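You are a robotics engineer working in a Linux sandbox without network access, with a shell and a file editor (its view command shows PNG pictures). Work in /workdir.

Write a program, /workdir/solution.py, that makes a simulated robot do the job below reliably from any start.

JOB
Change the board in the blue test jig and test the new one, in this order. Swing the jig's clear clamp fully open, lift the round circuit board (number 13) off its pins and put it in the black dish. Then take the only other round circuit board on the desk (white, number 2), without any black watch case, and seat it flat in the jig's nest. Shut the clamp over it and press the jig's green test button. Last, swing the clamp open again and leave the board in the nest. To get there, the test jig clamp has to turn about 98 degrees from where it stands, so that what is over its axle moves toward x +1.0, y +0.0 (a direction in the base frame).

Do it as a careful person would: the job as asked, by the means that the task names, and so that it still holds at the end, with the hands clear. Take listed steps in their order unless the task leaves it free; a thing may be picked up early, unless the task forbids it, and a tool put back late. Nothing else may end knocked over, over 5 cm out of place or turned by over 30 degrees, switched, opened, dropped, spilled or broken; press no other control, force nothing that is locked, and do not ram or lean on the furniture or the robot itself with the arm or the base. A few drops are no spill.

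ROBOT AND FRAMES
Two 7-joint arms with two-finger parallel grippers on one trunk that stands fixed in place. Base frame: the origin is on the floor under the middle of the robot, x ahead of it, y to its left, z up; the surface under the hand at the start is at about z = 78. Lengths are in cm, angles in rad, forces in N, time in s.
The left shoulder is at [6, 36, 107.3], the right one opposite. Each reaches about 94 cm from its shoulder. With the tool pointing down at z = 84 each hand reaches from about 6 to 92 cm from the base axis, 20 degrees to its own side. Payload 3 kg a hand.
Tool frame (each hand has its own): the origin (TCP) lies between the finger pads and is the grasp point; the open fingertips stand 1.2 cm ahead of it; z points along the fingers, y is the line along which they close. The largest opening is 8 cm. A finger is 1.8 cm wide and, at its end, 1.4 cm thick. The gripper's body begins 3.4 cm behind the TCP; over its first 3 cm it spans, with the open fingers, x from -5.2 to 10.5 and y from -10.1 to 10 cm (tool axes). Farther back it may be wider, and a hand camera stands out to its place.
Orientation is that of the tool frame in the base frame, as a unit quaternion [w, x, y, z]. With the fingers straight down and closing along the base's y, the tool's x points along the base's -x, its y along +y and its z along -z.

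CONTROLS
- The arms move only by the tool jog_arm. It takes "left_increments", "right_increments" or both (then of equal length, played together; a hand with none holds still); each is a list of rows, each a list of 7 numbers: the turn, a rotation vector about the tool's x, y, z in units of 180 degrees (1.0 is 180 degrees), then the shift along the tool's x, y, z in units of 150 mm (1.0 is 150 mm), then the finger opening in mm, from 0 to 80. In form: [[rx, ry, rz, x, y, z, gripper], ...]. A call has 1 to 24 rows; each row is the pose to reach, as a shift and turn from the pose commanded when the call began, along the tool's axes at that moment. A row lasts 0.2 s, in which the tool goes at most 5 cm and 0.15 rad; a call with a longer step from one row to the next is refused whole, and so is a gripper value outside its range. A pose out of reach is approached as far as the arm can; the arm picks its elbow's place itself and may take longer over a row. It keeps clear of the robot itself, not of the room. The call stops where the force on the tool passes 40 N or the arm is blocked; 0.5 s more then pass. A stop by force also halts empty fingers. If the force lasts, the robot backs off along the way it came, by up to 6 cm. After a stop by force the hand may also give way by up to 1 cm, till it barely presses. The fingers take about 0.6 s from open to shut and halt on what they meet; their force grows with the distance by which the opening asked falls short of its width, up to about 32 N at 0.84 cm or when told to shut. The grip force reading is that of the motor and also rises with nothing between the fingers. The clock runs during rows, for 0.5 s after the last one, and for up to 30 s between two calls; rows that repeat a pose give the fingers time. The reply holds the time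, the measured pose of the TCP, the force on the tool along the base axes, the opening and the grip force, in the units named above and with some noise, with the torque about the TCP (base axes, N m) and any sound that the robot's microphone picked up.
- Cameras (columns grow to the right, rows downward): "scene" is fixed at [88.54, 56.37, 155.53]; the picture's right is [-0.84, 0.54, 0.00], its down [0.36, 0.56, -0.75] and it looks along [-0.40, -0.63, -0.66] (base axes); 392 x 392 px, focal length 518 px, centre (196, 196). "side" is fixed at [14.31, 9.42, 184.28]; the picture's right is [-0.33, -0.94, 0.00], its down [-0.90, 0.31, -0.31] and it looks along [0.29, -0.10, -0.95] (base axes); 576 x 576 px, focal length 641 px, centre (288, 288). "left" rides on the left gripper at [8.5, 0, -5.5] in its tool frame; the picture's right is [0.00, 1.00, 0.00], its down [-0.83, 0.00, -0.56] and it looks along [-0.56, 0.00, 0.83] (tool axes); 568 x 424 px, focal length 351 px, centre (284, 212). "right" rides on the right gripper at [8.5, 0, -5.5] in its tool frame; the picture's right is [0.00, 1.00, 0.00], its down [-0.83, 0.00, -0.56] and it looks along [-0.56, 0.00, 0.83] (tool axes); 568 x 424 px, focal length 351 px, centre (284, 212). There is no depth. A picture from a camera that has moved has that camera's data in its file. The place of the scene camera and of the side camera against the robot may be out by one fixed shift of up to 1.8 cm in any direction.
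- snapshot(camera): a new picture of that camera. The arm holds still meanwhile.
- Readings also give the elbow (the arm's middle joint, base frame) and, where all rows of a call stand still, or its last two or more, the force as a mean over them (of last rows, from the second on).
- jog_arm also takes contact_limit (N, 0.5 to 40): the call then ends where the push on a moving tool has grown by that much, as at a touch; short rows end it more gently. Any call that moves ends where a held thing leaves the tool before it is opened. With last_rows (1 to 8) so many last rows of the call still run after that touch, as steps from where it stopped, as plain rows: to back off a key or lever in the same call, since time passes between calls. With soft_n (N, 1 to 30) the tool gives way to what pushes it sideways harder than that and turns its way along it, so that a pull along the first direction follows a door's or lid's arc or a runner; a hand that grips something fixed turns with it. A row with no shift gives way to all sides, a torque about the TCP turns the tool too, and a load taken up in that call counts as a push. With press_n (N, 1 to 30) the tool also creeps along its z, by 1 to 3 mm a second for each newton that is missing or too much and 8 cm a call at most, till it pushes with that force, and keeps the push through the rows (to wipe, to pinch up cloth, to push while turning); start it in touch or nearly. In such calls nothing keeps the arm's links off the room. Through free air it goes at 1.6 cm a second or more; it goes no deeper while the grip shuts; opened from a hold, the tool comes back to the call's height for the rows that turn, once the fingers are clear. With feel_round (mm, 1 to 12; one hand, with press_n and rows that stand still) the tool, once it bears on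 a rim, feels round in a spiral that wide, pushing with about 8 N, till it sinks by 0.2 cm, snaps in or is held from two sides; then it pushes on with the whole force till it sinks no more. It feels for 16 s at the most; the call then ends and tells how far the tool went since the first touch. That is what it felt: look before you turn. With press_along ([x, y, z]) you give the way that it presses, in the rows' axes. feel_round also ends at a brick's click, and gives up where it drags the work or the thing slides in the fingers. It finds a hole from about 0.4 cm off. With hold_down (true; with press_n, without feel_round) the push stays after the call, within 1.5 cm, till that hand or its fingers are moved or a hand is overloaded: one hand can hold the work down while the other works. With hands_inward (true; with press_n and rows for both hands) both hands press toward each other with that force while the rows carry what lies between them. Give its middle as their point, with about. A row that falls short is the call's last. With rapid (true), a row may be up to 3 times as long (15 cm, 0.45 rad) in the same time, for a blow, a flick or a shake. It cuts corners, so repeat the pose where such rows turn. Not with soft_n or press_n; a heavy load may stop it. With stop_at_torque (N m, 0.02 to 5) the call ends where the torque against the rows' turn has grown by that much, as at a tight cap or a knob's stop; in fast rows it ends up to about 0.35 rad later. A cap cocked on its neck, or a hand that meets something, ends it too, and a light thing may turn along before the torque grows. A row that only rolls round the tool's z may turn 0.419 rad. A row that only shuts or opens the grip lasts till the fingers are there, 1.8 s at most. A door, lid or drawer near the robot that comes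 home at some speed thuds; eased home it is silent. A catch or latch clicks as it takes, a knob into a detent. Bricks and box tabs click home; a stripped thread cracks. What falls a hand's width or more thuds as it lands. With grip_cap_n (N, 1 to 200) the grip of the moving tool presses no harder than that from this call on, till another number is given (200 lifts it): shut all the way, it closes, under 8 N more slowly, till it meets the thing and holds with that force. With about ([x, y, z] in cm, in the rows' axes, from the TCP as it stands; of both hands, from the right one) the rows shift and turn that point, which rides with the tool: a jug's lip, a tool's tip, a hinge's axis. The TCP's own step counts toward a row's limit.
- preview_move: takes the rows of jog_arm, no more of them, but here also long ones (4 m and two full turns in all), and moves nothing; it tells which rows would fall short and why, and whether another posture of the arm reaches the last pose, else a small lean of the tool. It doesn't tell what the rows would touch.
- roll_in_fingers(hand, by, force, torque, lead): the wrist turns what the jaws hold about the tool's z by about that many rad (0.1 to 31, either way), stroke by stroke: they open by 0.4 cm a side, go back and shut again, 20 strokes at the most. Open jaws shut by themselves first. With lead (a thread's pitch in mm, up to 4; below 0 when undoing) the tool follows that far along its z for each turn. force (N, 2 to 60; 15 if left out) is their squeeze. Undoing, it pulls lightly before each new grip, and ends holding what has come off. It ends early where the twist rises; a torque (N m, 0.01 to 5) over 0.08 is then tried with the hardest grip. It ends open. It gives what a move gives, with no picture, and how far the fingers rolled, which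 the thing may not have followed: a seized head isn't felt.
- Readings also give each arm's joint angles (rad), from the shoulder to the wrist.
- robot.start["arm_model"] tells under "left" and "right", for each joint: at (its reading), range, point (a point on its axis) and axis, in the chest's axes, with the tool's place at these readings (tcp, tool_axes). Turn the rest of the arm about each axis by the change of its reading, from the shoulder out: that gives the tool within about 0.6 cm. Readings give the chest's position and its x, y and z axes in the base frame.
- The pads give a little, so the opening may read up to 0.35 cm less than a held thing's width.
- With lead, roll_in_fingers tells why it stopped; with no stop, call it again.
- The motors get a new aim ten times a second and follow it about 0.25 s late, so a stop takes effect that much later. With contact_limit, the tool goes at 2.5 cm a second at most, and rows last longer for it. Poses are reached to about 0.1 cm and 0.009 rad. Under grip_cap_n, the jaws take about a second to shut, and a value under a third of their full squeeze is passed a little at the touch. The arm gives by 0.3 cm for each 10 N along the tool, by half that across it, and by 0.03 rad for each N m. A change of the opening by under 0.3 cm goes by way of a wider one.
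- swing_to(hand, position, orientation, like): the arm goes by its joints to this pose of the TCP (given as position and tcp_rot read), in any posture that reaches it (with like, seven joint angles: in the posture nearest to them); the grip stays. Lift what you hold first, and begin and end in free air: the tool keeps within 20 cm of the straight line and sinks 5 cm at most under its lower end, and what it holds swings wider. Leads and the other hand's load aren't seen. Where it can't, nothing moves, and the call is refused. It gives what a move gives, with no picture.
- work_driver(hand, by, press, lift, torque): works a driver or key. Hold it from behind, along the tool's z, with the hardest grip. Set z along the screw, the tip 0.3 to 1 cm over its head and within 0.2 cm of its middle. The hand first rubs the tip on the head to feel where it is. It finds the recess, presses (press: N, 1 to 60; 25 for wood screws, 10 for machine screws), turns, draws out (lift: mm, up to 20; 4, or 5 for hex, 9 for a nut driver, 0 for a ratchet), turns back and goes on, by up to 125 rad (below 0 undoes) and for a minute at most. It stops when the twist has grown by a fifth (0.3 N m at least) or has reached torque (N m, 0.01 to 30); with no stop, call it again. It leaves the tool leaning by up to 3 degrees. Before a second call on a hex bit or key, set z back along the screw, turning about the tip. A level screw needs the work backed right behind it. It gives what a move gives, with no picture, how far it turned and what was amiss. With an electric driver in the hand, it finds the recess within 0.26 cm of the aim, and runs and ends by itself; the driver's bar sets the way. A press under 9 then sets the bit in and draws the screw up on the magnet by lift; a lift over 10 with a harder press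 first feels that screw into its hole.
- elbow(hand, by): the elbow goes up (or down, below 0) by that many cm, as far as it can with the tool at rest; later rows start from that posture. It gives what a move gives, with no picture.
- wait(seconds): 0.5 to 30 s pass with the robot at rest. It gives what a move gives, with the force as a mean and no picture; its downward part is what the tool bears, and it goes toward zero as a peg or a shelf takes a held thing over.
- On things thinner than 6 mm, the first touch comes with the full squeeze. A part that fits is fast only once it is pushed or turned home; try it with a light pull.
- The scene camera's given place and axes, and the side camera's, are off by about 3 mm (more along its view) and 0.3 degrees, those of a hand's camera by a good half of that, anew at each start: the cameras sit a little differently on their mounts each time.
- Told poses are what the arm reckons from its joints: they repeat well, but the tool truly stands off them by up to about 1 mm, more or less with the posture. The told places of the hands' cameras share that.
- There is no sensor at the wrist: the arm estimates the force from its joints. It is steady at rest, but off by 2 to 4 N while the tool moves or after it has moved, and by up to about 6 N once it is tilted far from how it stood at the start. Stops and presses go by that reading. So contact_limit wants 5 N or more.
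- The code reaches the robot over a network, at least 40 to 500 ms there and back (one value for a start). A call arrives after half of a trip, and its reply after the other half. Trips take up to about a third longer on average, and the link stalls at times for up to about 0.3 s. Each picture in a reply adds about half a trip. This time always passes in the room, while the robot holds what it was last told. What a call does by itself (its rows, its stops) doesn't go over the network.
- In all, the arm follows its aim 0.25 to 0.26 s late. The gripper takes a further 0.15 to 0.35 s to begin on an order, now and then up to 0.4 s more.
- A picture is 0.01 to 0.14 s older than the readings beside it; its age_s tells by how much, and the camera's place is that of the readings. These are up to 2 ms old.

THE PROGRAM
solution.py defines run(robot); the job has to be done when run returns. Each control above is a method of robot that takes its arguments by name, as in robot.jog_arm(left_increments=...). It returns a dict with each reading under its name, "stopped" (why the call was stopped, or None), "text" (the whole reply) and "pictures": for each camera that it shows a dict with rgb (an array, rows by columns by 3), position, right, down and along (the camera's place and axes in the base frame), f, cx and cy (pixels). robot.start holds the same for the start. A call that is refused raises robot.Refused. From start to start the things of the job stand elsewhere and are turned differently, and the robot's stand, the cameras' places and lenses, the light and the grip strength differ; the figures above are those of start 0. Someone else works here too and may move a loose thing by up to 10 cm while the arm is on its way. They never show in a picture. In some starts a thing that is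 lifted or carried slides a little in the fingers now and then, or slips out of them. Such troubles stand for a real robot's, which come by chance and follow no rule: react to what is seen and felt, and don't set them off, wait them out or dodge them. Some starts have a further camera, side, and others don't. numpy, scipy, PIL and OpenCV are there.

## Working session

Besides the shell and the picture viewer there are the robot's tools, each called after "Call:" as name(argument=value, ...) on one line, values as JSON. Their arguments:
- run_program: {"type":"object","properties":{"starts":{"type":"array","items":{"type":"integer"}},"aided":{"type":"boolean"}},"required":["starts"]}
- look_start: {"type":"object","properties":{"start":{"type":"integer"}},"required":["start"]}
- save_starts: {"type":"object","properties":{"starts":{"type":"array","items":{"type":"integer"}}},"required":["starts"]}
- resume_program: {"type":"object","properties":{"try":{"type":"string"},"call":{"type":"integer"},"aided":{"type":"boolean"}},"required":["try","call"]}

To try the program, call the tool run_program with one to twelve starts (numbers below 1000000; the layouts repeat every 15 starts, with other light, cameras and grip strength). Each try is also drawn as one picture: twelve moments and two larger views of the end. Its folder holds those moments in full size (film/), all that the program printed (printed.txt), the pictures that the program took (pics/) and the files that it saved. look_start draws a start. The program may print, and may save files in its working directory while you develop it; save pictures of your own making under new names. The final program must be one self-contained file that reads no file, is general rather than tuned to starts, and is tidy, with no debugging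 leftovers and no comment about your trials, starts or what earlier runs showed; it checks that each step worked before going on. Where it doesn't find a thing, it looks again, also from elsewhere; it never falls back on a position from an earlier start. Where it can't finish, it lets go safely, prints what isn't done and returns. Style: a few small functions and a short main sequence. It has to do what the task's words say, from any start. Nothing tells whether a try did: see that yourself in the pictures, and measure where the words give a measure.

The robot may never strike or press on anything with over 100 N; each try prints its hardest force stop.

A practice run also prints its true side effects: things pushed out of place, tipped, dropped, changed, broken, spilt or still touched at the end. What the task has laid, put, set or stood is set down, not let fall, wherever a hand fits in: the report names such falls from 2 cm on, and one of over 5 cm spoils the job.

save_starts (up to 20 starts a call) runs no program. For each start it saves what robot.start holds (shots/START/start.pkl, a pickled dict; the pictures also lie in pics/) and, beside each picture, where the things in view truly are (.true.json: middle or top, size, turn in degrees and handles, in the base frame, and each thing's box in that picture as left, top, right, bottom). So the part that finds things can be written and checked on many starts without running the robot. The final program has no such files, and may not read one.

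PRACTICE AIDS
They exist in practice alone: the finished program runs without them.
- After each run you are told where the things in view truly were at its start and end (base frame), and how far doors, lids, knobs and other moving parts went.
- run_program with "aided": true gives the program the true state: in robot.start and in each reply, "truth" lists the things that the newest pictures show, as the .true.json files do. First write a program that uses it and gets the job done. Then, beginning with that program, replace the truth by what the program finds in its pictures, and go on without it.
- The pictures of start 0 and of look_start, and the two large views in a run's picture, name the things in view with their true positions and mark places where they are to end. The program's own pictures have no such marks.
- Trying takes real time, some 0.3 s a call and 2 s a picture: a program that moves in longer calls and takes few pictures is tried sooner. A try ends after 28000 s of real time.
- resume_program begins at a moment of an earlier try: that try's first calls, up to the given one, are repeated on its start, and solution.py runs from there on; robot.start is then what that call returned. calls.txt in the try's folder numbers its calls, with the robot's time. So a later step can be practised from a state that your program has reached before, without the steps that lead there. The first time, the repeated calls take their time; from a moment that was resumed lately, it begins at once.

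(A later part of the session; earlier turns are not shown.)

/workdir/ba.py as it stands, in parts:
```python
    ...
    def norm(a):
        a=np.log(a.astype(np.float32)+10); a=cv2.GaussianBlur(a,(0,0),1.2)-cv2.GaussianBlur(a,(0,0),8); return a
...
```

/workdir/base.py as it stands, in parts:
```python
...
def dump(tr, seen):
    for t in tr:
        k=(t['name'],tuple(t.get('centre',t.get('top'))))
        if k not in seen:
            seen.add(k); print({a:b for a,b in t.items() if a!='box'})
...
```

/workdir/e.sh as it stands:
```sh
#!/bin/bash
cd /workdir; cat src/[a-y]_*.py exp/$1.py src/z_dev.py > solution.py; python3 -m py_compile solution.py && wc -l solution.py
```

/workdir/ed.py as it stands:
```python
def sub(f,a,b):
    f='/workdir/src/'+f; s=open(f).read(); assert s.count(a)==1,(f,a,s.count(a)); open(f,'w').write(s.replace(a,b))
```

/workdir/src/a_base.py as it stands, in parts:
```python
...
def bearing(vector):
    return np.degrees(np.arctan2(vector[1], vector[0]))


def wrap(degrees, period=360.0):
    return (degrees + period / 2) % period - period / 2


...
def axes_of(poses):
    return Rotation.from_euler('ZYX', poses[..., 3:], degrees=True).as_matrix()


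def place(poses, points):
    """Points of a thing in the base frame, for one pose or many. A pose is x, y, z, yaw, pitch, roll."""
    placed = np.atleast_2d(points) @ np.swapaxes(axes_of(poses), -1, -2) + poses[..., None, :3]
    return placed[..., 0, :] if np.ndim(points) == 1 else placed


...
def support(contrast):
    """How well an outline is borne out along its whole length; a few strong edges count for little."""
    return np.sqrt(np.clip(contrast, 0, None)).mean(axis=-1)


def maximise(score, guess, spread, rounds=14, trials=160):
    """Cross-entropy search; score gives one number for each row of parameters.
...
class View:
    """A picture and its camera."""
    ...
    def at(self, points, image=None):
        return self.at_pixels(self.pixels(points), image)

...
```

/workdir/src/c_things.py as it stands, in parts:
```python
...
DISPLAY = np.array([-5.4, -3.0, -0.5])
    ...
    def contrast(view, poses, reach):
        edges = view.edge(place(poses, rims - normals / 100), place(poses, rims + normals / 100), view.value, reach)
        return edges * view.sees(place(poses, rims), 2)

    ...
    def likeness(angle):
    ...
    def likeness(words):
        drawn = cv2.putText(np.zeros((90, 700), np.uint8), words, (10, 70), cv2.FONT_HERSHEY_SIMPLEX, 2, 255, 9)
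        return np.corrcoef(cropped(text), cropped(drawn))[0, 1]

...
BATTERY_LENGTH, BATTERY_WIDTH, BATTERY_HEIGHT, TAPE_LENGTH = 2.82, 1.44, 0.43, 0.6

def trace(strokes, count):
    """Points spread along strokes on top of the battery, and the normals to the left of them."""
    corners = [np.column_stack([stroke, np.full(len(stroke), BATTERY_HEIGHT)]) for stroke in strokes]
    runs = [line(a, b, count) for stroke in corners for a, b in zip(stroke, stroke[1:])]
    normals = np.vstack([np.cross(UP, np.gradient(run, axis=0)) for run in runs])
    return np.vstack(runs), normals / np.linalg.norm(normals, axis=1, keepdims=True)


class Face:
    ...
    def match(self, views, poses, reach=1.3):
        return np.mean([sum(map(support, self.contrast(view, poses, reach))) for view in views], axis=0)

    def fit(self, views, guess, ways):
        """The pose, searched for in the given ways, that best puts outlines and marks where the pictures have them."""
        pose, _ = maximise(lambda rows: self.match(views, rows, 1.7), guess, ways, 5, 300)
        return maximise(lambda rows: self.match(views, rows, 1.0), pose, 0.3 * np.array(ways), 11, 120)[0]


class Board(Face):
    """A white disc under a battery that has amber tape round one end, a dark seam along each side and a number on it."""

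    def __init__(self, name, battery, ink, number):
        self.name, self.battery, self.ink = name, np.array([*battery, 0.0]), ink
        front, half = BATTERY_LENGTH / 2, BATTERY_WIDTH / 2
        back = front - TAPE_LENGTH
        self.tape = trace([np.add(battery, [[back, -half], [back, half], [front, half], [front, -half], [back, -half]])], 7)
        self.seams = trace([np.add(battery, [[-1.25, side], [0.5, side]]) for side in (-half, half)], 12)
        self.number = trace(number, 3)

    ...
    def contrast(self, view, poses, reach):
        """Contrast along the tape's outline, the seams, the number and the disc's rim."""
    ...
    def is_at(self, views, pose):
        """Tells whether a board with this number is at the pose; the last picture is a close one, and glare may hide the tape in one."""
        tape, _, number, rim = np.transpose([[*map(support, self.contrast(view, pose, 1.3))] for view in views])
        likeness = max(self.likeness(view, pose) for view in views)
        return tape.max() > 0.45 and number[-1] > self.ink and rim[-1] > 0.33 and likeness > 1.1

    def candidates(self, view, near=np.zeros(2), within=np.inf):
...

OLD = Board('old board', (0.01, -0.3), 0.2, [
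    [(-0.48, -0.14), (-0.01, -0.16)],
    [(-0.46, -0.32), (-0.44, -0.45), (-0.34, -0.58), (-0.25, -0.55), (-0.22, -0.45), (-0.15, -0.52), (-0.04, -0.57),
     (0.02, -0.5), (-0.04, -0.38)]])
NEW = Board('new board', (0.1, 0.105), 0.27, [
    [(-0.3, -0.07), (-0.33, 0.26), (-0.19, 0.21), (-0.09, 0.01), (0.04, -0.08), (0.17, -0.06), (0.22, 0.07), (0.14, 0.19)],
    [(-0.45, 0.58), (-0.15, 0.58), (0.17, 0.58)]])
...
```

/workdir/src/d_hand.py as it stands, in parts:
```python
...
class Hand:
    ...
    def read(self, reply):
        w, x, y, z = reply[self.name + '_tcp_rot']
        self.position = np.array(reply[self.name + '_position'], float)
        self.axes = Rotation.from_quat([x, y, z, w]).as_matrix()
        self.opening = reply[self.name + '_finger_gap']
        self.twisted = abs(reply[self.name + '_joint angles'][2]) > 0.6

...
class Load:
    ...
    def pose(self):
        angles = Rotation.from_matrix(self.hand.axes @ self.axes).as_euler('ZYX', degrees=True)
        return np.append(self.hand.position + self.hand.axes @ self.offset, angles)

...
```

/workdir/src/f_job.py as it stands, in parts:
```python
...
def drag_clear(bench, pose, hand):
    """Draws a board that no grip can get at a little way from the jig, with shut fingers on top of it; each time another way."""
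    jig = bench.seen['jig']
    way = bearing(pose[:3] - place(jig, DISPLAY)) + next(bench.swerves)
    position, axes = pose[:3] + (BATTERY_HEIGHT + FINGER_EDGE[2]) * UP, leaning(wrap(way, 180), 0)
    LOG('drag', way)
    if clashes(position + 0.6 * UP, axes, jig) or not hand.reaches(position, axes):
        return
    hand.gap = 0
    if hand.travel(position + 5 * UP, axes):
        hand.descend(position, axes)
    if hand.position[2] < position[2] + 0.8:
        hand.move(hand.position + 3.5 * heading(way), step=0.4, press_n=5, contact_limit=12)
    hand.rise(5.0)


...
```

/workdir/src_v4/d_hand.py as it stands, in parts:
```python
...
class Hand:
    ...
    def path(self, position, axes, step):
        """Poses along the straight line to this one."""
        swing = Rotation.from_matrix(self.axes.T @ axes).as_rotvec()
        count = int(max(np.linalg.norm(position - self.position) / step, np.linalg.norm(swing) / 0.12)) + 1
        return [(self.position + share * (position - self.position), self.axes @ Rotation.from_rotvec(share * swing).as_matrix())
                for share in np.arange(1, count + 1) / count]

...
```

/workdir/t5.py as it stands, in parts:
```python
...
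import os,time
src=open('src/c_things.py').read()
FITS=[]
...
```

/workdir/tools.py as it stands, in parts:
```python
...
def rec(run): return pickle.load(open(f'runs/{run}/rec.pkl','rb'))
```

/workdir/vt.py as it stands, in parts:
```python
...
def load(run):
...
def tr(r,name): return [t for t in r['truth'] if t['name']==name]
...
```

View /workdir/o.png

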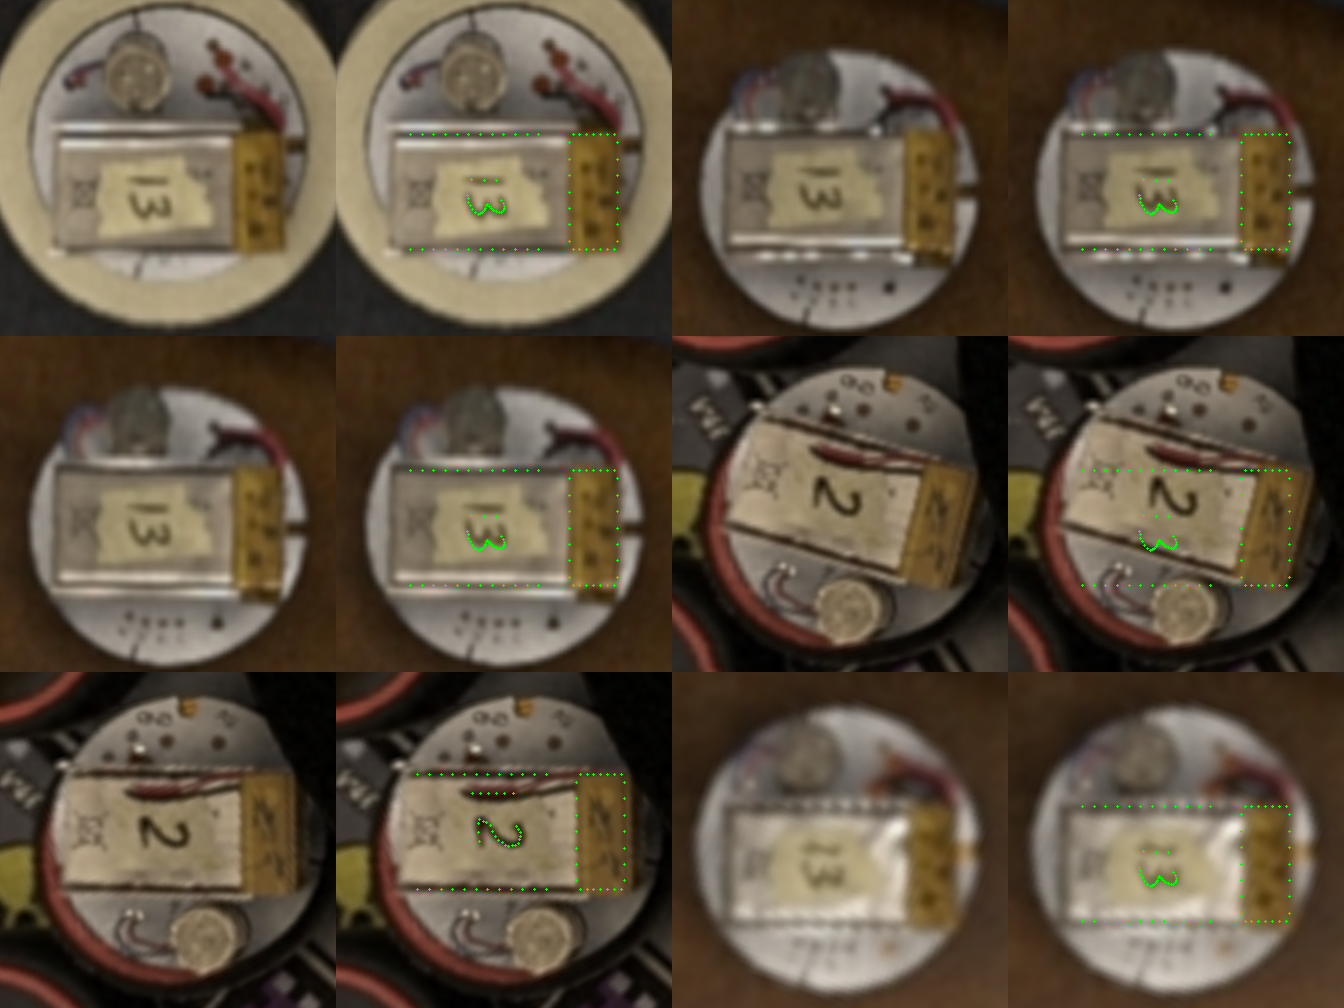

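```bash
cd /workdir && cat > t30.py <<'E'
from vt import *
import re,os,sys
rows=[]
for run in sorted(os.listdir('runs')):
    if int(run[:3])<23 or not os.path.exists(f'runs/{run}/rec.pkl') or run[:3] in('026','030'): continue
    R=load(run); L=open(f'runs/{run}/log.txt').read().split('\n'); first=None
    for k,l in enumerate(L):
        if ' guess ' not in l: continue
        n=int(l[1:].split()[0])-1; A=[np.array(a.split(),float) for a in re.findall(r'\[([^]]*)\]',l)]
        if ' guess ' not in L[k-1] and not any(' guess ' in m for m in L[max([i for i in range(k) if ' find ' in L[i]]+[0]):k]): first=n-1
        if len(A[-1])==2: continue
        p=np.r_[A[1],A[2] if len(A)==4 else [0,0]]
        try: name=next(re.search('find (old|new)',m).group(1) for m in L[k:] if re.search('find (old|new)',m))
        except StopIteration: continue
        r=R[n]
        if not r['truth']: continue
        B=tr(r,'circuit board'); d=[np.linalg.norm(np.array(t['centre'])-p[:3]) for t in B]
        lab='false'
        if d and min(d)<1.2:
            t=B[int(np.argmin(d))]; dy=abs(wrap(t['yaw']+(180 if name=='old' else 220)-p[3])); lab='true' if dy<10 and (len(B)<2 or int(np.argmin(d))==(name=='new')) else 'other'
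        rows.append(dict(lab=lab,name=name,run=run,n=n,p=p,pics=[(R[i]['pic'],R[i]['o']) for i in (first,n)]))
pickle.dump(rows,open('guesses.pkl','wb'))
import collections; print(collections.Counter((r['name'],r['lab']) for r in rows))
E
python3 t30.py
cat > t31.py <<'E'
from vt import *
rows=pickle.load(open('guesses.pkl','rb'))
for name,b in(('old',OLD),('new',NEW)):
    D=[(View(*r['pics'][1]),r['p']) for r in rows if r['name']==name and r['lab']=='true']
    D2=[(View(*r['pics'][0]),r['p']) for r in rows if r['name']==name and r['lab']=='true']
    for part in ('number','seams'):
        pts,nor=getattr(b,part)
        def score(sh,DD):
            out=[]
            for v,p in DD:
                P=pts[None]+sh[:,None]
                l,m,r=(v.at((P+s*1.3*nor)@axes_of(p).T+p[:3],v.light) for s in(-.12,0,.12))
                out.append(support(np.minimum(l,r)-m))
            return np.array(out)
        sh,_=maximise(lambda sh:score(sh,D+D2).mean(0),np.zeros(3),[.15,.15,.2],8,100)
        a,c=score(np.zeros((1,3)),D)[:,0],score(sh[None],D)[:,0]
        print(name,part,sh,'before',np.quantile(a,[0,.1,.5]),'after',np.quantile(c,[0,.1,.5]))
E
python3 t31.py
```

```text
Counter({('new', 'false'): 132, ('old', 'true'): 110, ('new', 'other'): 102, ('new', 'true'): 87, ('old', 'other'): 63, ('old', 'false'): 15})
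old number [0.   0.04 0.06] before [0.11 0.29 0.39] after [0.21 0.3  0.39]
old seams [ 0.24 -0.01 -0.02] before [0.08 0.23 0.4 ] after [0.09 0.25 0.42]
new number [-0.    0.01  0.02] before [0.3  0.44 0.5 ] after [0.35 0.45 0.52]
new seams [-0.06 -0.   -0.02] before [0.14 0.24 0.48] after [0.14 0.24 0.48]
```

```bash
cd /workdir && python3 - <<'E'
from ed import sub
sub('c_things.py','''def trace(strokes, count):
    """Points spread along strokes on top of the battery, and the normals to the left of them."""
    corners = [np.column_stack([stroke, np.full(len(stroke), BATTERY_HEIGHT)]) for stroke in strokes]''','''def trace(strokes, count, height=BATTERY_HEIGHT):
    """Points spread along strokes on top of the battery, and the normals to the left of them."""
    corners = [np.column_stack([stroke, np.full(len(stroke), height)]) for stroke in strokes]''')
sub('c_things.py','''    def __init__(self, name, battery, ink, number):''','''    def __init__(self, name, battery, ink, label_height, number):''')
sub('c_things.py','''self.number = trace(number, 3)''','''self.number = trace(number, 3, label_height)''')
sub('c_things.py','''OLD = Board('old board', (0.01, -0.3), 0.2, [
    [(-0.48, -0.14), (-0.01, -0.16)],
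    [(-0.46, -0.32), (-0.44, -0.45), (-0.34, -0.58), (-0.25, -0.55), (-0.22, -0.45), (-0.15, -0.52), (-0.04, -0.57),
     (0.02, -0.5), (-0.04, -0.38)]])
NEW = Board('new board', (0.1, 0.105), 0.27, [''','''OLD = Board('old board', (0.01, -0.3), 0.2, 0.5, [
    [(-0.48, -0.1), (-0.01, -0.12)],
    [(-0.46, -0.28), (-0.44, -0.41), (-0.34, -0.54), (-0.25, -0.51), (-0.22, -0.41), (-0.15, -0.48), (-0.04, -0.53),
     (0.02, -0.46), (-0.04, -0.34)]])
NEW = Board('new board', (0.1, 0.105), 0.27, 0.43, [''')
E
cat > t32.py <<'E'
from vt import *
from multiprocessing import Pool
rows=pickle.load(open('guesses.pkl','rb'))
def work(r):
    V=[View(*p) for p in r['pics']]; b,o=(OLD,NEW) if r['name']=='old' else (NEW,OLD)
    p=b.fit(V,r['p'],np.diag([0.3,0.3,0.8,10,25,25]))
    q=o.fit(V,p,np.diag([0.2,0.2,0.3,30]))
    F=np.array([np.r_[[*map(support,b.contrast(v,p,1.3))],b.likeness(v,p[None])] for v in V])
    return dict(lab=r['lab'],name=r['name'],run=r['run'],n=r['n'],p=p,F=F,own=b.match(V,p),rival=o.match(V,q),own1=b.match(V[1:],p),rival1=o.match(V[1:],q))
with Pool(8) as P: out=P.map(work,rows)
pickle.dump(out,open('ident.pkl','wb'))
E
nproc; time OMP_NUM_THREADS=1 python3 t32.py
cat > t32b.py <<'E'
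from vt import *
rows=pickle.load(open('ident.pkl','rb'))
for name in('old','new'):
  for lab in('true','other','false'):
    X=[r for r in rows if r['lab']==lab and r['name']==name]
    d=np.array([r['own']-r['rival'] for r in X]); own=np.array([r['own'] for r in X]); num=np.array([r['F'][1,2] for r in X])
    ok=np.array([r['F'][:,0].max()>.45 and r['F'][1,3]>.33 and r['F'][:,4].max()>1.1 for r in X])
    q=[0,.02,.1,.5,.9,.98,1]
    print(name,lab,len(X),'boardlike',ok.sum(),'\n  diff',np.quantile(d,q),'\n  own',np.quantile(own,q),'\n  num',np.quantile(num,q))
    for r,o,dd in zip(X,ok,d):
        acc=o and dd>0.1 and r['F'][1,2]>(0.15 if name=='old' else .27)
        if acc!=(lab=='true'): print('    ',r['run'],r['n'],r['p'],r['F'][0],r['F'][1],round(dd,2))
E
python3 t32b.py
```

```text
2
old true 110 boardlike 110 
  diff [0.31 0.37 0.46 0.71 1.01 1.18 1.32] 
  own [1.42 1.54 1.73 2.14 2.63 2.83 3.07] 
  num [0.22 0.28 0.3  0.4  0.53 0.58 0.6 ]
old other 63 boardlike 63 
  diff [-1.01 -0.96 -0.88 -0.46 -0.35  0.59  0.63] 
  own [1.29 1.33 1.35 1.4  1.65 1.88 1.89] 
  num [0.01 0.01 0.02 0.07 0.22 0.31 0.32]
     025_start11 12 [ 64.09  14.53  82.72  85.64 -17.13   2.24] [0.58 0.15 0.16 0.78 1.76] [0.52 0.34 0.3  0.76 1.69] 0.47
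     025_start11 15 [ 64.05  14.52  82.84  84.82 -17.51   3.33] [0.58 0.23 0.26 0.8  1.65] [0.53 0.31 0.32 0.74 1.59] 0.59
     025_start11 18 [ 64.15  14.5   82.66  85.08 -17.44   2.13] [0.58 0.26 0.26 0.79 1.67] [0.53 0.32 0.32 0.73 1.67] 0.63
     025_start11 32 [ 64.18  14.5   82.6   85.44 -17.05   1.88] [0.59 0.22 0.27 0.77 1.65] [0.52 0.31 0.28 0.73 1.65] 0.59
old false 15 boardlike 1 
  diff [-0.03 -0.03 -0.01  0.23  0.36  0.49  0.52] 
  own [0.84 0.84 0.91 1.25 1.37 1.68 1.78] 
  num [0.01 0.01 0.08 0.32 0.37 0.38 0.38]
     025_start11 29 [ 64.26  14.51  82.49  85.61 -17.3    0.8 ] [0.6  0.19 0.24 0.74 1.66] [0.49 0.3  0.26 0.73 1.65] 0.52
new true 87 boardlike 87 
  diff [0.41 0.48 0.55 0.75 1.21 1.33 1.38] 
  own [1.6  1.64 1.71 2.11 2.64 2.98 3.02] 
  num [0.28 0.41 0.44 0.5  0.76 0.83 0.85]
new other 102 boardlike 99 
  diff [-0.81 -0.79 -0.74 -0.58 -0.31 -0.2  -0.12] 
  own [1.53 1.57 1.6  1.71 1.86 1.89 2.1 ] 
  num [0.05 0.07 0.08 0.12 0.16 0.2  0.24]
new false 132 boardlike 7 
  diff [-0.06 -0.04  0.02  0.11  0.23  0.4   0.43] 
  own [0.8  0.89 0.95 1.12 1.31 1.38 1.44] 
  num [0.   0.01 0.04 0.25 0.43 0.54 0.59]
real	1m58.848s
user	3m52.680s
sys	0m1.441s
```

```bash
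cd /workdir && cat > t32c.py <<'E'
from vt import *
rows=pickle.load(open('ident.pkl','rb'))
for r in rows:
    ok=r['F'][:,0].max()>.45 and r['F'][1,3]>.33 and r['F'][:,4].max()>1.1
    if (r['lab']=='false' and ok) or (r['lab']=='true' and r['own']<1.65): print(r['lab'],r['name'],r['run'],r['n'],r['p'],r['F'][0],r['F'][1],round(r['own'],2),round(r['own']-r['rival'],2))
E
python3 t32c.py
```

```text
true old 023_start3 8 [66.61 16.44 82.46 87.82  2.31  2.27] [0.64 0.27 0.22 0.39 1.46] [0.59 0.27 0.29 0.43 1.48] 1.55 0.59
true old 024_start3 8 [66.78 16.47 82.08 89.39  0.21  0.16] [0.62 0.18 0.23 0.41 1.47] [0.6  0.19 0.22 0.4  1.46] 1.42 0.41
true old 024_start3 18 [66.67 16.47 82.38 89.8  -0.11  1.73] [0.62 0.23 0.28 0.44 1.46] [0.59 0.21 0.3  0.45 1.5 ] 1.56 0.61
false old 025_start11 29 [ 64.26  14.51  82.49  85.61 -17.3    0.8 ] [0.6  0.19 0.24 0.74 1.66] [0.49 0.3  0.26 0.73 1.65] 1.78 0.52
true new 027_start12 83 [  79.13  -11.25   78.38 -113.76    1.63    2.34] [0.55 0.18 0.18 0.63 1.64] [0.58 0.15 0.28 0.64 1.6 ] 1.6 0.48
true new 027_start12 124 [  72.65    2.22   78.54 -102.55    0.19   -0.7 ] [0.65 0.25 0.24 0.31 1.48] [0.66 0.31 0.44 0.42 1.46] 1.64 0.63
true old 027_start13 8 [66.76 11.56 82.41 90.4  -1.12  0.81] [0.62 0.26 0.2  0.38 1.47] [0.57 0.37 0.32 0.49 1.51] 1.6 0.59
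true new 027_start13 49 [ 70.74  -3.21  78.34 159.42  -1.11   1.2 ] [0.62 0.12 0.12 0.43 1.49] [0.68 0.35 0.47 0.51 1.6 ] 1.65 0.47
false new 027_start13 121 [ 81.02  38.26  77.04 152.28 -27.34  -3.18] [0.47 0.04 0.05 0.56 1.35] [ 0.4   0.18  0.27  0.4  -0.13] 1.19 0.07
false new 028_start0 64 [ 97.47  18.    83.22 114.45   6.73 -16.49] [0.46 0.08 0.06 0.37 1.35] [0.46 0.08 0.06 0.36 1.35] 0.96 0.12
false new 028_start0 103 [ 97.96  17.92  82.79 117.35   4.35 -19.05] [0.47 0.06 0.06 0.37 1.33] [0.45 0.06 0.06 0.38 1.38] 0.95 0.16
true old 028_start10 9 [66.7  16.46 82.53 90.84 -3.05  1.28] [0.61 0.27 0.22 0.45 1.42] [0.6  0.32 0.31 0.46 1.45] 1.62 0.59
false new 028_start14 44 [ 99.65  21.65  80.29  88.55 -11.6   30.46] [0.53 0.01 0.15 0.35 1.54] [0.5  0.01 0.14 0.36 1.53] 1.03 0.04
false new 028_start14 51 [ 99.55  20.84  80.02  95.76 -27.41  22.35] [0.61 0.02 0.1  0.32 1.59] [0.63 0.01 0.06 0.37 1.59] 1.06 -0.01
false new 028_start14 146 [ 99.23  40.54  78.48  76.98   5.79 -15.15] [0.47 0.12 0.22 0.44 1.55] [0.43 0.11 0.23 0.39 1.36] 1.21 0.1
false new 028_start14 248 [100.76  21.07  79.36  77.61   4.64  13.33] [0.56 0.01 0.15 0.51 1.45] [0.55 0.02 0.16 0.48 1.48] 1.22 0.07
true old 029_start3 8 [66.46 16.5  82.68 89.7  -0.54  3.09] [0.63 0.3  0.2  0.38 1.48] [0.59 0.27 0.29 0.41 1.46] 1.53 0.4
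true new 029_start3 35 [66.82 16.44 82.27 90.12 -0.06  0.34] [0.63 0.14 0.3  0.42 1.56] [0.61 0.3  0.44 0.42 1.58] 1.63 0.52
true old 031_start3 8 [66.66 16.51 82.33 89.59 -0.31  0.65] [0.63 0.2  0.2  0.41 1.46] [0.57 0.26 0.3  0.47 1.49] 1.52 0.55
true old 033_start10 9 [66.64 16.5  82.57 90.06 -0.6   1.21] [0.59 0.28 0.24 0.4  1.4 ] [0.57 0.31 0.33 0.51 1.46] 1.62 0.62
true old 034_start16 8 [66.45 21.5  82.78 91.25 -1.72  3.52] [0.64 0.24 0.23 0.43 1.41] [0.57 0.25 0.4  0.47 1.45] 1.62 0.58
```

```bash
cd /workdir && python3 - <<'E'
from ed import sub
sub('c_things.py','''    def __init__(self, name, battery, ink, label_height, number):
        self.name, self.battery, self.ink = name, np.array([*battery, 0.0]), ink''','''    def __init__(self, name, battery, label_height, number):
        self.name, self.battery = name, np.array([*battery, 0.0])''')
sub('c_things.py',"(0.01, -0.3), 0.2, 0.5, [","(0.01, -0.3), 0.5, [")
sub('c_things.py',"(0.1, 0.105), 0.27, 0.43, [","(0.1, 0.105), 0.43, [")
sub('c_things.py','''        """Tells whether a board with this number is at the pose; the last picture is a close one, and glare may hide the tape in one."""
        tape, _, number, rim = np.transpose([[*map(support, self.contrast(view, pose, 1.3))] for view in views])
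        likeness = max(self.likeness(view, pose) for view in views)
        return tape.max() > 0.45 and number[-1] > self.ink and rim[-1] > 0.33 and likeness > 1.1
''','''        """Tells whether this board, and not the other one, is at the pose; the last picture is a close one."""
        tape, _, number, rim = np.transpose([[*map(support, self.contrast(view, pose, 1.3))] for view in views])
        likeness = max(self.likeness(view, pose) for view in views)
        other = NEW if self is OLD else OLD
        rival = other.match(views, other.fit(views, pose, np.diag([0.2, 0.2, 0.3, 30])))
        return (tape.max() > 0.45 and number[-1] > 0.15 and rim[-1] > 0.33 and likeness > 1.1
                and self.match(views, pose) > max(1.28, rival + 0.15))
''')
E
cat exp/wedge.py exp/slip.py; cat runs/036_start22/log.txt | cut -c1-200 | sed -n '100,140p'
```

```text
DROPS = {lay_in_dish: [(-16.9, 5.9), (-16.9, -3.5), (-11.0, -1.0)], lay_in_nest: [(-0.7, -12.5), (5.3, -28.5), (9.3, -35.5), (2.8, -4.2)]}
def dropping(lay):
    def f(bench, hand):
        if not DROPS[lay]:
            return lay(bench, hand)
        jig = bench.seen['jig']; xy = DROPS[lay].pop(0)
        hand.load.carry(*hand.load.level_at(place(jig, np.array([*xy, 2.6])), jig[3]), jig)
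        hand.grip(hand.opening + 0.8); LOG('DROP', xy); hand.load = None
    return f
lay_in_dish, lay_in_nest = dropping(lay_in_dish), dropping(lay_in_nest)

SLIP=[5,0.08]
#92 t=789   guess [ 48.5  7.85 79.18 -70.19] [ 48.64  7.35 78.38 -71.48] [-2.24 0.99] [0.65 0.44 0.21 0.95]
#92 t=789 find old board [52.4 24.43 81.84 0. ] [ 48.64  7.35 78.38 -71.48] [([48.6, 7.4, 78.4], 109.0, 0) ([78.3, -20.6, 78.4], -70.0, 0)]
#93 t=794 pick 90 [ 48.61  7.36 78.41 -71.07] [0.13 1.26] [0.67 0.08 0.09 0.9 ]
#93 t=804 grip True True 2.83 [-0.08 -0.04 0.05]
#93 t=809 carry 2
#93 t=813 DROP (-11.0, -1.0)
#94 t=817 find dish [ 42.03  19.18  80.  -180. ] [ 42.04  19.17  80.  -180. ] 
#96 t=827   guess [ 55.55 10.5  82.72 -90.22] [ 55.65 10.48 82.5 -89.79] [0.52 1.67] [0.66 0.43 0.13 0.98]
#96 t=827 find old board [ 55.76 10.47 85.08 -90.03] None [([55.7, 10.5, 82.4], 90.0, 0) ([78.3, -20.6, 78.4], -70.0, 0)]
#100 t=855   guess [ 78.05 -20.56 78.79 171.33] [ 78.08 -20.61 78.66 169.02] [-0.11 -2.92] [0.38 0.13 0.21 0.87]
#100 t=855 find old board [ 76.57 -19.71 82.04 163.1 ] [ 78.08 -20.61 78.66 169.02] [([55.7, 10.5, 82.4], 90.0, 0) ([78.3, -20.6, 78.4], -70.0, 0)]
#101 t=860 pick 180 [ 78.12 -20.61 78.55 165.83] [ 3.29 -4.18] [0.41 0.15 0.24 0.63]
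#101 t=871 grip True False 2.27 [-0.05 0.18 0.26]
#102 t=881 find dish [ 42.04  19.17  80.  -180. ] [ 42.06  19.2  80.  -180. ] 
#104 t=892   guess [ 77.86 -20.27 78.96 174.33] [ 77.96 -20.27 78.77 172.15] [-0.49 -4.34] [0.42 0.25 0.15 0.83]
#104 t=892 find old board [ 78.08 -20.61 78.66 169.02] None [([55.7, 10.5, 82.4], 90.0, 0) ([78.2, -20.2, 78.4], -65.0, 0)]
#108 t=922   guess [ 77.8 -20.25 78.99 173.69] [ 78.  -20.25 78.6 171.5 ] [ 3.24 -6.17] [0.43 0.27 0.06 0.74]
#108 t=922 find old board [ 76.62 -19.41  81.85 -194.86] None [([55.7, 10.5, 82.4], 90.0, 0) ([78.2, -20.2, 78.4], -65.0, 0)]
#110 t=930   guess [ 77.94 -20.29  78.83 -185.89] [ 78.05 -20.32  78.5 -194.87] [ 3.84 -9.73] [0.52 0.27 0.06 0.63]
#111 t=934   guess [ 71.98 -34.66 82.42  0. ] [ 72.05 -34.92 82.07 -23.07] [ -2.98 183.63] [0.31 0.31]
#111 t=934 find old board [ 79.59 -19.54 79.79 166.3 ] None [([55.7, 10.5, 82.4], 90.0, 0) ([78.2, -20.2, 78.4], -65.0, 0)]
#113 t=948   guess [ 55.31 10.94 83.11 -90.05] [ 55.68 10.47 82.42 -91.42] [-2.3  1.42] [0.64 0.3 0.15 0.94]
#114 t=954   guess [ 57.5  7.73 78.71 -89.91] [ 57.5  7.75 78.69 -90.68] [-0.69 0.42] [0.05 0.11 0.18 0.13]
#115 t=964   guess [54.6 35.11 77.64 0. ] [55.29 35.84 75.89 0.68] [ -5.6 132.67] [0.08 0.15]
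#115 t=964 find old board [53.2 24.33 78.58 0. ] None [([55.7, 10.5, 82.4], 90.0, 0) ([78.2, -20.2, 78.4], -65.0, 0)]
#118 t=986   guess [ 77.85 -20.3  79.03 174.42] [ 78.12 -20.25 78.5 173. ] [ 1.36 -2.19] [0.39 0.17 0.19 0.88]
#118 t=986 find old board [ 77.28 -20.68 79.56 174.29] None [([55.7, 10.5, 82.4], 90.0, 0) ([78.2, -20.2, 78.4], -65.0, 0)]
#121 t=1013   guess [ 77.96 -20.27 78.81 173.6 ] [ 78.  -20.29 78.6 167.66] [ 2.66 -9.09] [0.49 0.35 0.06 0.7 ]
#122 t=1018   guess [ 71.77 -35.01 82.41  0. ] [ 71.78 -35.06 82.35  7.82] [ 5.36 177.17] [0.27 0.28]
#122 t=1018 find old board [ 78.67 -21.31 77.3 155.49] None [([55.7, 10.5, 82.4], 90.0, 0) ([78.2, -20.2, 78.4], -65.0, 0)]
#124 t=1042    left hand out of reach, approached as far as the arm can: row 1 (row 1: the arm is stretched; short by 1.4 cm and 0.052 
#125 t=1042   guess [84.14 33.8 77.53 0. ] [83.96 33.42 77.64 -3.21] [-10.66 125.74] [0.74 0.45]
#125 t=1042 find old board [86.84 24.94 78.59 0. ] None [([55.7, 10.5, 82.4], 90.0, 0) ([78.2, -20.2, 78.4], -65.0, 0)]
#129 t=1078   guess [ 55.43 10.47 83.06 -90.02] [ 55.62 10.47 82.56 -89.67] [0.33 1.16] [0.65 0.53 0.17 0.99]
#129 t=1078 find old board [ 54.83 10.08 83.47 -89.93] None [([55.7, 10.5, 82.4], 90.0, 0) ([78.2, -20.2, 78.4], -65.0, 0)]
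#134 t=1118   guess [ 77.93 -20.28 78.8 174.97] [ 78.03 -20.28 78.64 172.04] [-0.18 -3.14] [0.4 0.23 0.18 0.87]
#134 t=1118 find old board [ 77.56 -20.46 79.03 169.42] None [([55.7, 10.5, 82.4], 90.0, 0) ([78.2, -20.2, 78.4], -65.0, 0)]
#136 t=1127   guess [ 77.97 -20.26 78.81 171.33] [ 78.1 -20.31 78.4 165.82] [ 4.43 -9.25] [0.5 0.32 0.08 0.68]
#136 t=1127 find old board [ 80.15 -18.77  81.52 -195.54] None [([55.7, 10.5, 82.4], 90.0, 0) ([78.2, -20.2, 78.4], -65.0, 0)]
#139 t=1147   guess [ 77.88 -20.3  78.81 -186.71] [ 77.95 -20.27  78.74 -187.65] [-0.44 -3.36] [0.42 0.22 0.17 0.84]
#139 t=1147 find old board [ 77.25 -21.03 79.67 168.35] None [([55.7, 10.5, 82.4], 90.0, 0) ([78.2, -20.2, 78.4], -65.0, 0)]
```

```bash
cd /workdir && python3 - <<'E'
from ed import sub
sub('f_job.py','''    """Draws a board that no grip can get at a little way from the jig, with shut fingers on top of it; each time another way."""
    jig = bench.seen['jig']
    way = bearing(pose[:3] - place(jig, DISPLAY)) + next(bench.swerves)
''','''    """Draws a board that no grip can get at off the jig or toward the robot, with shut fingers on top of it; each time another way."""
    jig = bench.seen['jig']
    off_jig = pose[:3] - place(jig, DISPLAY)
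    way = bearing(off_jig if np.linalg.norm(off_jig) < 16 else -pose[:3]) + next(bench.swerves)
''')
E
./e.sh wedge
```

```text
1118 solution.py
```

Call:
run_program(starts=[22], aided=true)

```text
start 22: the program ran to its end; ended at 340 s after 183 calls; force stops 1, the hardest at 40 N; side effects: none; picture: runs/037_start22/film.png
truly, at the start (base frame, cm): test jig clamp middle [66.7, 11.5, 83.7], turned to 0.0 degrees (shut 0.0, open 100.0); circuit board middle [66.7, 11.5, 82.5], turned -90.0 degrees; parts dish middle [42.0, 19.2, 79.2], turned 65.0 degrees; circuit board middle [74.6, -20.7, 79.5], turned -90.0 degrees; test jig nest top [66.7, 11.5, 82.0], turned -90.0 degrees; test jig test button middle [58.4, 8.5, 82.1], slid to -0.0 (shut 0.0, open 0.2); charger power switch middle [53.7, 39.9, 81.7], slid to 0.0 (shut 0.0, open 1.2); charger middle [56.5, 31.5, 79.7], turned -90.0 degrees; twin-tip probe middle [68.0, 34.9, 78.6], turned -90.0 degrees; test jig flash button middle [58.4, 12.9, 82.1], slid to -0.0 (shut 0.0, open 0.2); probe lead middle [73.4, 38.5, 78.7]; multimeter dial middle [73.1, 48.5, 82.1], turned to 0.0 degrees (shut 0.0, open 120.0); wristwatch middle [67.1, -20.2, 80.2], turned -90.0 degrees; first part of the stud strap middle [68.2, -16.7, 79.6], turned to -0.3 degrees (shut -40.0, open 40.0); test jig power switch middle [54.5, 7.9, 82.7], slid to 1.2 (shut 0.0, open 1.2); first part of the holed strap middle [69.4, -22.8, 79.6], turned to 0.3 degrees (shut -40.0, open 40.0)
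truly, at the end (base frame, cm): test jig clamp middle [71.1, 11.5, 87.1], turned to 100.0 degrees (shut 0.0, open 100.0); circuit board middle [47.0, 18.6, 78.4], turned -83.0 degrees; parts dish middle [41.2, 19.6, 79.2], turned 68.0 degrees; circuit board middle [74.6, -20.7, 79.5], turned -90.0 degrees; test jig nest top [66.7, 11.5, 82.0], turned -90.0 degrees; test jig test button middle [58.4, 8.5, 82.1], slid to -0.0 (shut 0.0, open 0.2); charger middle [56.5, 31.5, 79.7], turned -90.0 degrees; build list middle [56.0, -30.7, 78.0], its own corners [[51.8, -19.5, 78.0], [48.9, -40.3, 78.0], [60.3, -41.9, 78.0], [63.2, -21.1, 78.0]], 100% lying open; top gift box lid middle [73.2, -49.5, 94.5], turned to -0.0 degrees (shut 0.0, open 150.0); top gift box middle [73.4, -49.6, 91.8], turned -96.0 degrees; middle gift box lid middle [73.6, -49.1, 89.0], turned to -0.0 degrees (shut 0.0, open 150.0); twin-tip probe middle [68.0, 34.9, 78.6], turned -90.0 degrees; test jig flash button middle [58.4, 12.9, 82.1], slid to -0.0 (shut 0.0, open 0.2); middle gift box middle [73.8, -49.1, 86.3], turned -94.0 degrees; wristwatch middle [67.1, -20.2, 80.2], turned -90.0 degrees; bottom gift box lid middle [73.1, -48.9, 83.4], turned to -0.0 degrees (shut 0.0, open 150.0)
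truly, parts that move: test jig clamp turns from 0 (shut) to 100 (open) degrees: 0 at the start, 0 to 100 on the way, 100 at the end; test jig test button slides from 0 (shut) to 2 (open) mm: -0 at the start, -0 to -0 on the way, -0 at the end; charger power switch slides from 0 (shut) to 12 (open) mm: 0 at the start, 0 to 0 on the way, 0 at the end; test jig flash button slides from 0 (shut) to 2 (open) mm: -0 at the start, -0 to -0 on the way, -0 at the end; multimeter dial turns from 0 (shut) to 120 (open) degrees: 0 at the start, 0 to 0 on the way, 0 at the end; first part of the stud strap turns from -40 (shut) to 40 (open) degrees: -0.3 at the start, -0.3 to -0.3 on the way, -0.3 at the end; test jig power switch slides from 0 (shut) to 12 (open) mm: 12 at the start, 12 to 12 on the way, 12 at the end; first part of the holed strap turns from -40 (shut) to 40 (open) degrees: 0.3 at the start, 0.3 to 0.3 on the way, 0.3 at the end
Stopped: 12 tries to put the old board in the dish failed. Not done: put the old board in the dish; seat the new board; shut the clamp; press the test button; open the clamp again
```

```bash
cd /workdir && cut -c1-220 runs/037_start22/log.txt | sed -n '1,75p'
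```

```text
#3 t=7 find jig [66.53 10.91 82.43 0.63] [66.72 11.49 82.42 0.04] 
#3 t=7 clamp -1.00 READY
#4 t=33 find jig [66.72 11.49 82.42 0.04] [66.73 11.45 82.4 -0.01] 
#4 t=33 clamp 100.50 LID OPEN
#7 t=39 find dish [ 42.  18.  80. -180.] [ 42.04  19.17  80.  -180. ] 
#9 t=50   guess [66.89 11.45 82.15 89.5 ] [66.69 11.48 82.54 90.11] [-1.76 1.31] [0.6 0.6 0.4 0.57]
#9 t=50 find old board [66.73 11.45 82.4 -0.01] [66.69 11.48 82.54 90.11] [([66.7, 11.5, 82.5], -90.0, 0) ([74.6, -20.7, 79.5], -90.0, 0)]
#10 t=55 pick -90 [66.76 11.46 82.45 89.85] [-1.05 0.6 ] [0.46 0.4 0.46 0.52]
#10 t=65 grip True True 2.83 [-0.04 -0.  0. ]
#10 t=69 carry 2
#10 t=74 DROP (-16.9, 5.9)
#11 t=78 find dish [ 42.04  19.17  80.  -180. ] [ 42.06  19.2  80.  -180. ] 
#13 t=90   guess [49.47 16.68 78.98 96.73] [49.69 16.65 78.33 96.95] [ 0.03 -0.34] [0.45 0.25 0.4 0.94]
#13 t=90 find old board [49.81 17.31 84.97 90.08] [49.69 16.65 78.33 96.95] [([49.7, 16.7, 78.4], -83.0, 0) ([74.6, -20.7, 79.5], -90.0, 0)]
#13 t=95   STOP stopped in row 6 (left hand): the force on the tool passed its limit at 40 N (the readings
#14 t=105 pick rim [49.71 16.65 78.33 96.71] [ 0.67 -0.83] [0.48 0.68 0.5 0.92]
#14 t=107   STOP stopped in row 3 (left hand): the force on the tool changed by as much as was asked; the c
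#14 t=109 grip False False 4.35 [ 0.7 -0.65 3.19]
#14 t=110 drag 144.82
#15 t=124 find dish [ 42.06  19.2  80.  -180. ] [ 41.21  19.59  80.  -180. ] 
#17 t=134   guess [46.81 18.56 79.03 97.18] [46.93 18.59 78.46 98.12] [-2.1 -0. ] [0.48 0.46 0.37 0.63]
#17 t=134 find old board [49.69 16.65 78.33 96.95] [46.93 18.59 78.46 98.12] [([47.0, 18.6, 78.4], -83.0, 0) ([74.6, -20.7, 79.5], -90.0, 0)]
#18 t=140 pick -90 [46.71 18.56 78.76 96.24] [-0.43 2.58] [0.2 0.14 0.17 0.35]
#19 t=143 find dish [ 41.21  19.59  80.  -180. ] [ 41.23  19.58  80.  -180. ] 
#21 t=153   guess [46.81 18.58 78.8 96.72] [46.91 18.56 78.49 97.29] [ 0.27 -0.66] [0.44 0.27 0.4 0.63]
#21 t=153 find old board [46.93 18.59 78.46 98.12] [46.91 18.56 78.49 97.29] [([47.0, 18.6, 78.4], -83.0, 0) ([74.6, -20.7, 79.5], -90.0, 0)]
#22 t=159 pick -90 [46.9 18.59 78.56 91.66] [-0.38 -0.15] [0.17 0.04 0.04 0.33]
#23 t=166 find dish [ 41.23  19.58  80.  -180. ] [ 41.26  19.6  80.  -180. ] 
#25 t=176   guess [46.82 18.6 78.9 98.07] [47.  18.59 78.36 97.58] [ 0.34 -0.81] [0.47 0.34 0.41 0.61]
#25 t=176 find old board [46.91 18.56 78.49 97.29] [47.  18.59 78.36 97.58] [([47.0, 18.6, 78.4], -83.0, 0) ([74.6, -20.7, 79.5], -90.0, 0)]
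#26 t=182 pick -90 [46.76 18.59 78.71 96.01] [-2.28 2.81] [0.11 0.05 0.07 0.35]
#27 t=188 find dish [ 41.26  19.6  80.  -180. ] [ 41.25  19.56  80.  -180. ] 
#29 t=199   guess [46.82 18.62 78.89 97.16] [47.  18.58 78.37 98.36] [-1.14 -1.47] [0.45 0.27 0.38 0.64]
#29 t=199 find old board [47.  18.59 78.36 97.58] [47.  18.58 78.37 98.36] [([47.0, 18.6, 78.4], -83.0, 0) ([74.6, -20.7, 79.5], -90.0, 0)]
#30 t=204 pick -90 [46.84 18.54 78.59 98.73] [-0.02 -0.28] [0.06 0.11 0.01 0.29]
#31 t=207 find dish [ 41.25  19.56  80.  -180. ] [ 41.21  19.59  80.  -180. ] 
#33 t=218   guess [46.78 18.6 78.88 97.32] [46.89 18.59 78.56 96.79] [-0.08 0.31] [0.44 0.51 0.41 0.65]
#33 t=218 find old board [47.  18.58 78.37 98.36] [46.89 18.59 78.56 96.79] [([47.0, 18.6, 78.4], -83.0, 0) ([74.6, -20.7, 79.5], -90.0, 0)]
#34 t=223 pick -90 [46.77 18.57 78.72 96.49] [0.52 2.36] [0.23 0.1 0.23 0.31]
#35 t=230 find dish [ 41.21  19.59  80.  -180. ] [ 41.24  19.56  80.  -180. ] 
#37 t=241   guess [46.78 18.6 78.9 96.68] [46.95 18.59 78.41 96.18] [ 0.83 -0.77] [0.47 0.41 0.39 0.6 ]
#37 t=241 find old board [46.89 18.59 78.56 96.79] [46.95 18.59 78.41 96.18] [([47.0, 18.6, 78.4], -83.0, 0) ([74.6, -20.7, 79.5], -90.0, 0)]
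#38 t=247 pick -90 [46.9 18.58 78.49 95.59] [ 1.84 -1.05] [0.05 0.04 0.02 0.25]
#39 t=253 find dish [ 41.24  19.56  80.  -180. ] [ 41.21  19.58  80.  -180. ] 
#41 t=263   guess [46.8 18.57 78.83 97.82] [46.92 18.57 78.49 97.36] [0. 0.] [0.49 0.38 0.4 0.63]
#41 t=263 find old board [46.95 18.59 78.41 96.18] [46.92 18.57 78.49 97.36] [([47.0, 18.6, 78.4], -83.0, 0) ([74.6, -20.7, 79.5], -90.0, 0)]
#42 t=269 pick -90 [46.74 18.56 78.73 95.53] [0.59 2.48] [0.18 0.1 0.23 0.33]
#43 t=272 find dish [ 41.21  19.58  80.  -180. ] [ 41.25  19.6  80.  -180. ] 
#45 t=285   guess [46.77 18.59 78.96 96.65] [46.92 18.59 78.48 96.7 ] [0. 0.] [0.46 0.43 0.4 0.61]
#45 t=285 find old board [46.92 18.57 78.49 97.36] [46.92 18.59 78.48 96.7 ] [([47.0, 18.6, 78.4], -83.0, 0) ([74.6, -20.7, 79.5], -90.0, 0)]
#46 t=290 pick -90 [46.82 18.57 78.62 97.27] [-0.93 1.13] [0.18 0.11 0.1 0.27]
#47 t=298 find dish [ 41.25  19.6  80.  -180. ] [ 41.25  19.57  80.  -180. ] 
#49 t=308   guess [46.82 18.58 78.83 96.83] [46.94 18.57 78.46 96.69] [0. 0.] [0.47 0.32 0.42 0.64]
#49 t=308 find old board [46.92 18.59 78.48 96.7 ] [46.94 18.57 78.46 96.69] [([47.0, 18.6, 78.4], -83.0, 0) ([74.6, -20.7, 79.5], -90.0, 0)]
#50 t=313 pick -90 [46.75 18.56 78.72 95.35] [0.06 2. ] [0.17 0.08 0.02 0.31]
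#51 t=320 find dish [ 41.25  19.57  80.  -180. ] [ 41.24  19.6  80.  -180. ] 
#53 t=331   guess [46.75 18.6 78.95 97.17] [46.89 18.57 78.53 97.12] [-1.01 0.53] [0.46 0.49 0.41 0.61]
#53 t=331 find old board [46.94 18.57 78.46 96.69] [46.89 18.57 78.53 97.12] [([47.0, 18.6, 78.4], -83.0, 0) ([74.6, -20.7, 79.5], -90.0, 0)]
#54 t=336 pick -90 [46.76 18.54 78.72 97.37] [-0.43 2.16] [0.2 0.14 0.17 0.3 ]
```

```bash
cd /workdir && ls runs/037_start22 runs/037_start22/film | head -40; sed -n '30,50p' runs/037_start22/calls.txt | cut -c1-300
```

```text
runs/037_start22:
calls.txt
film
film.png
log.txt
pics
printed.txt
rec.pkl
solution.py

runs/037_start22/film:
00_0s.png
01_17s.png
02_36s.png
03_61s.png
04_79s.png
05_105s.png
06_132s.png
07_161s.png
08_197s.png
09_247s.png
10_293s.png
11_340s.png
30 55.4 s jog_arm
31 55.4 s snapshot
32 57.6 s jog_arm
33 58.8 s jog_arm
34 59.9 s jog_arm
35 61.1 s jog_arm
36 63.4 s jog_arm
37 65.0 s jog_arm
38 67.0 s jog_arm
39 68.6 s jog_arm
40 71.9 s jog_arm
41 73.9 s jog_arm
42 75.4 s jog_arm
43 77.6 s jog_arm
44 77.6 s snapshot
45 79.4 s jog_arm
46 79.5 s snapshot
47 86.0 s preview_move
48 88.3 s jog_arm
49 89.5 s jog_arm
50 89.5 s snapshot
```

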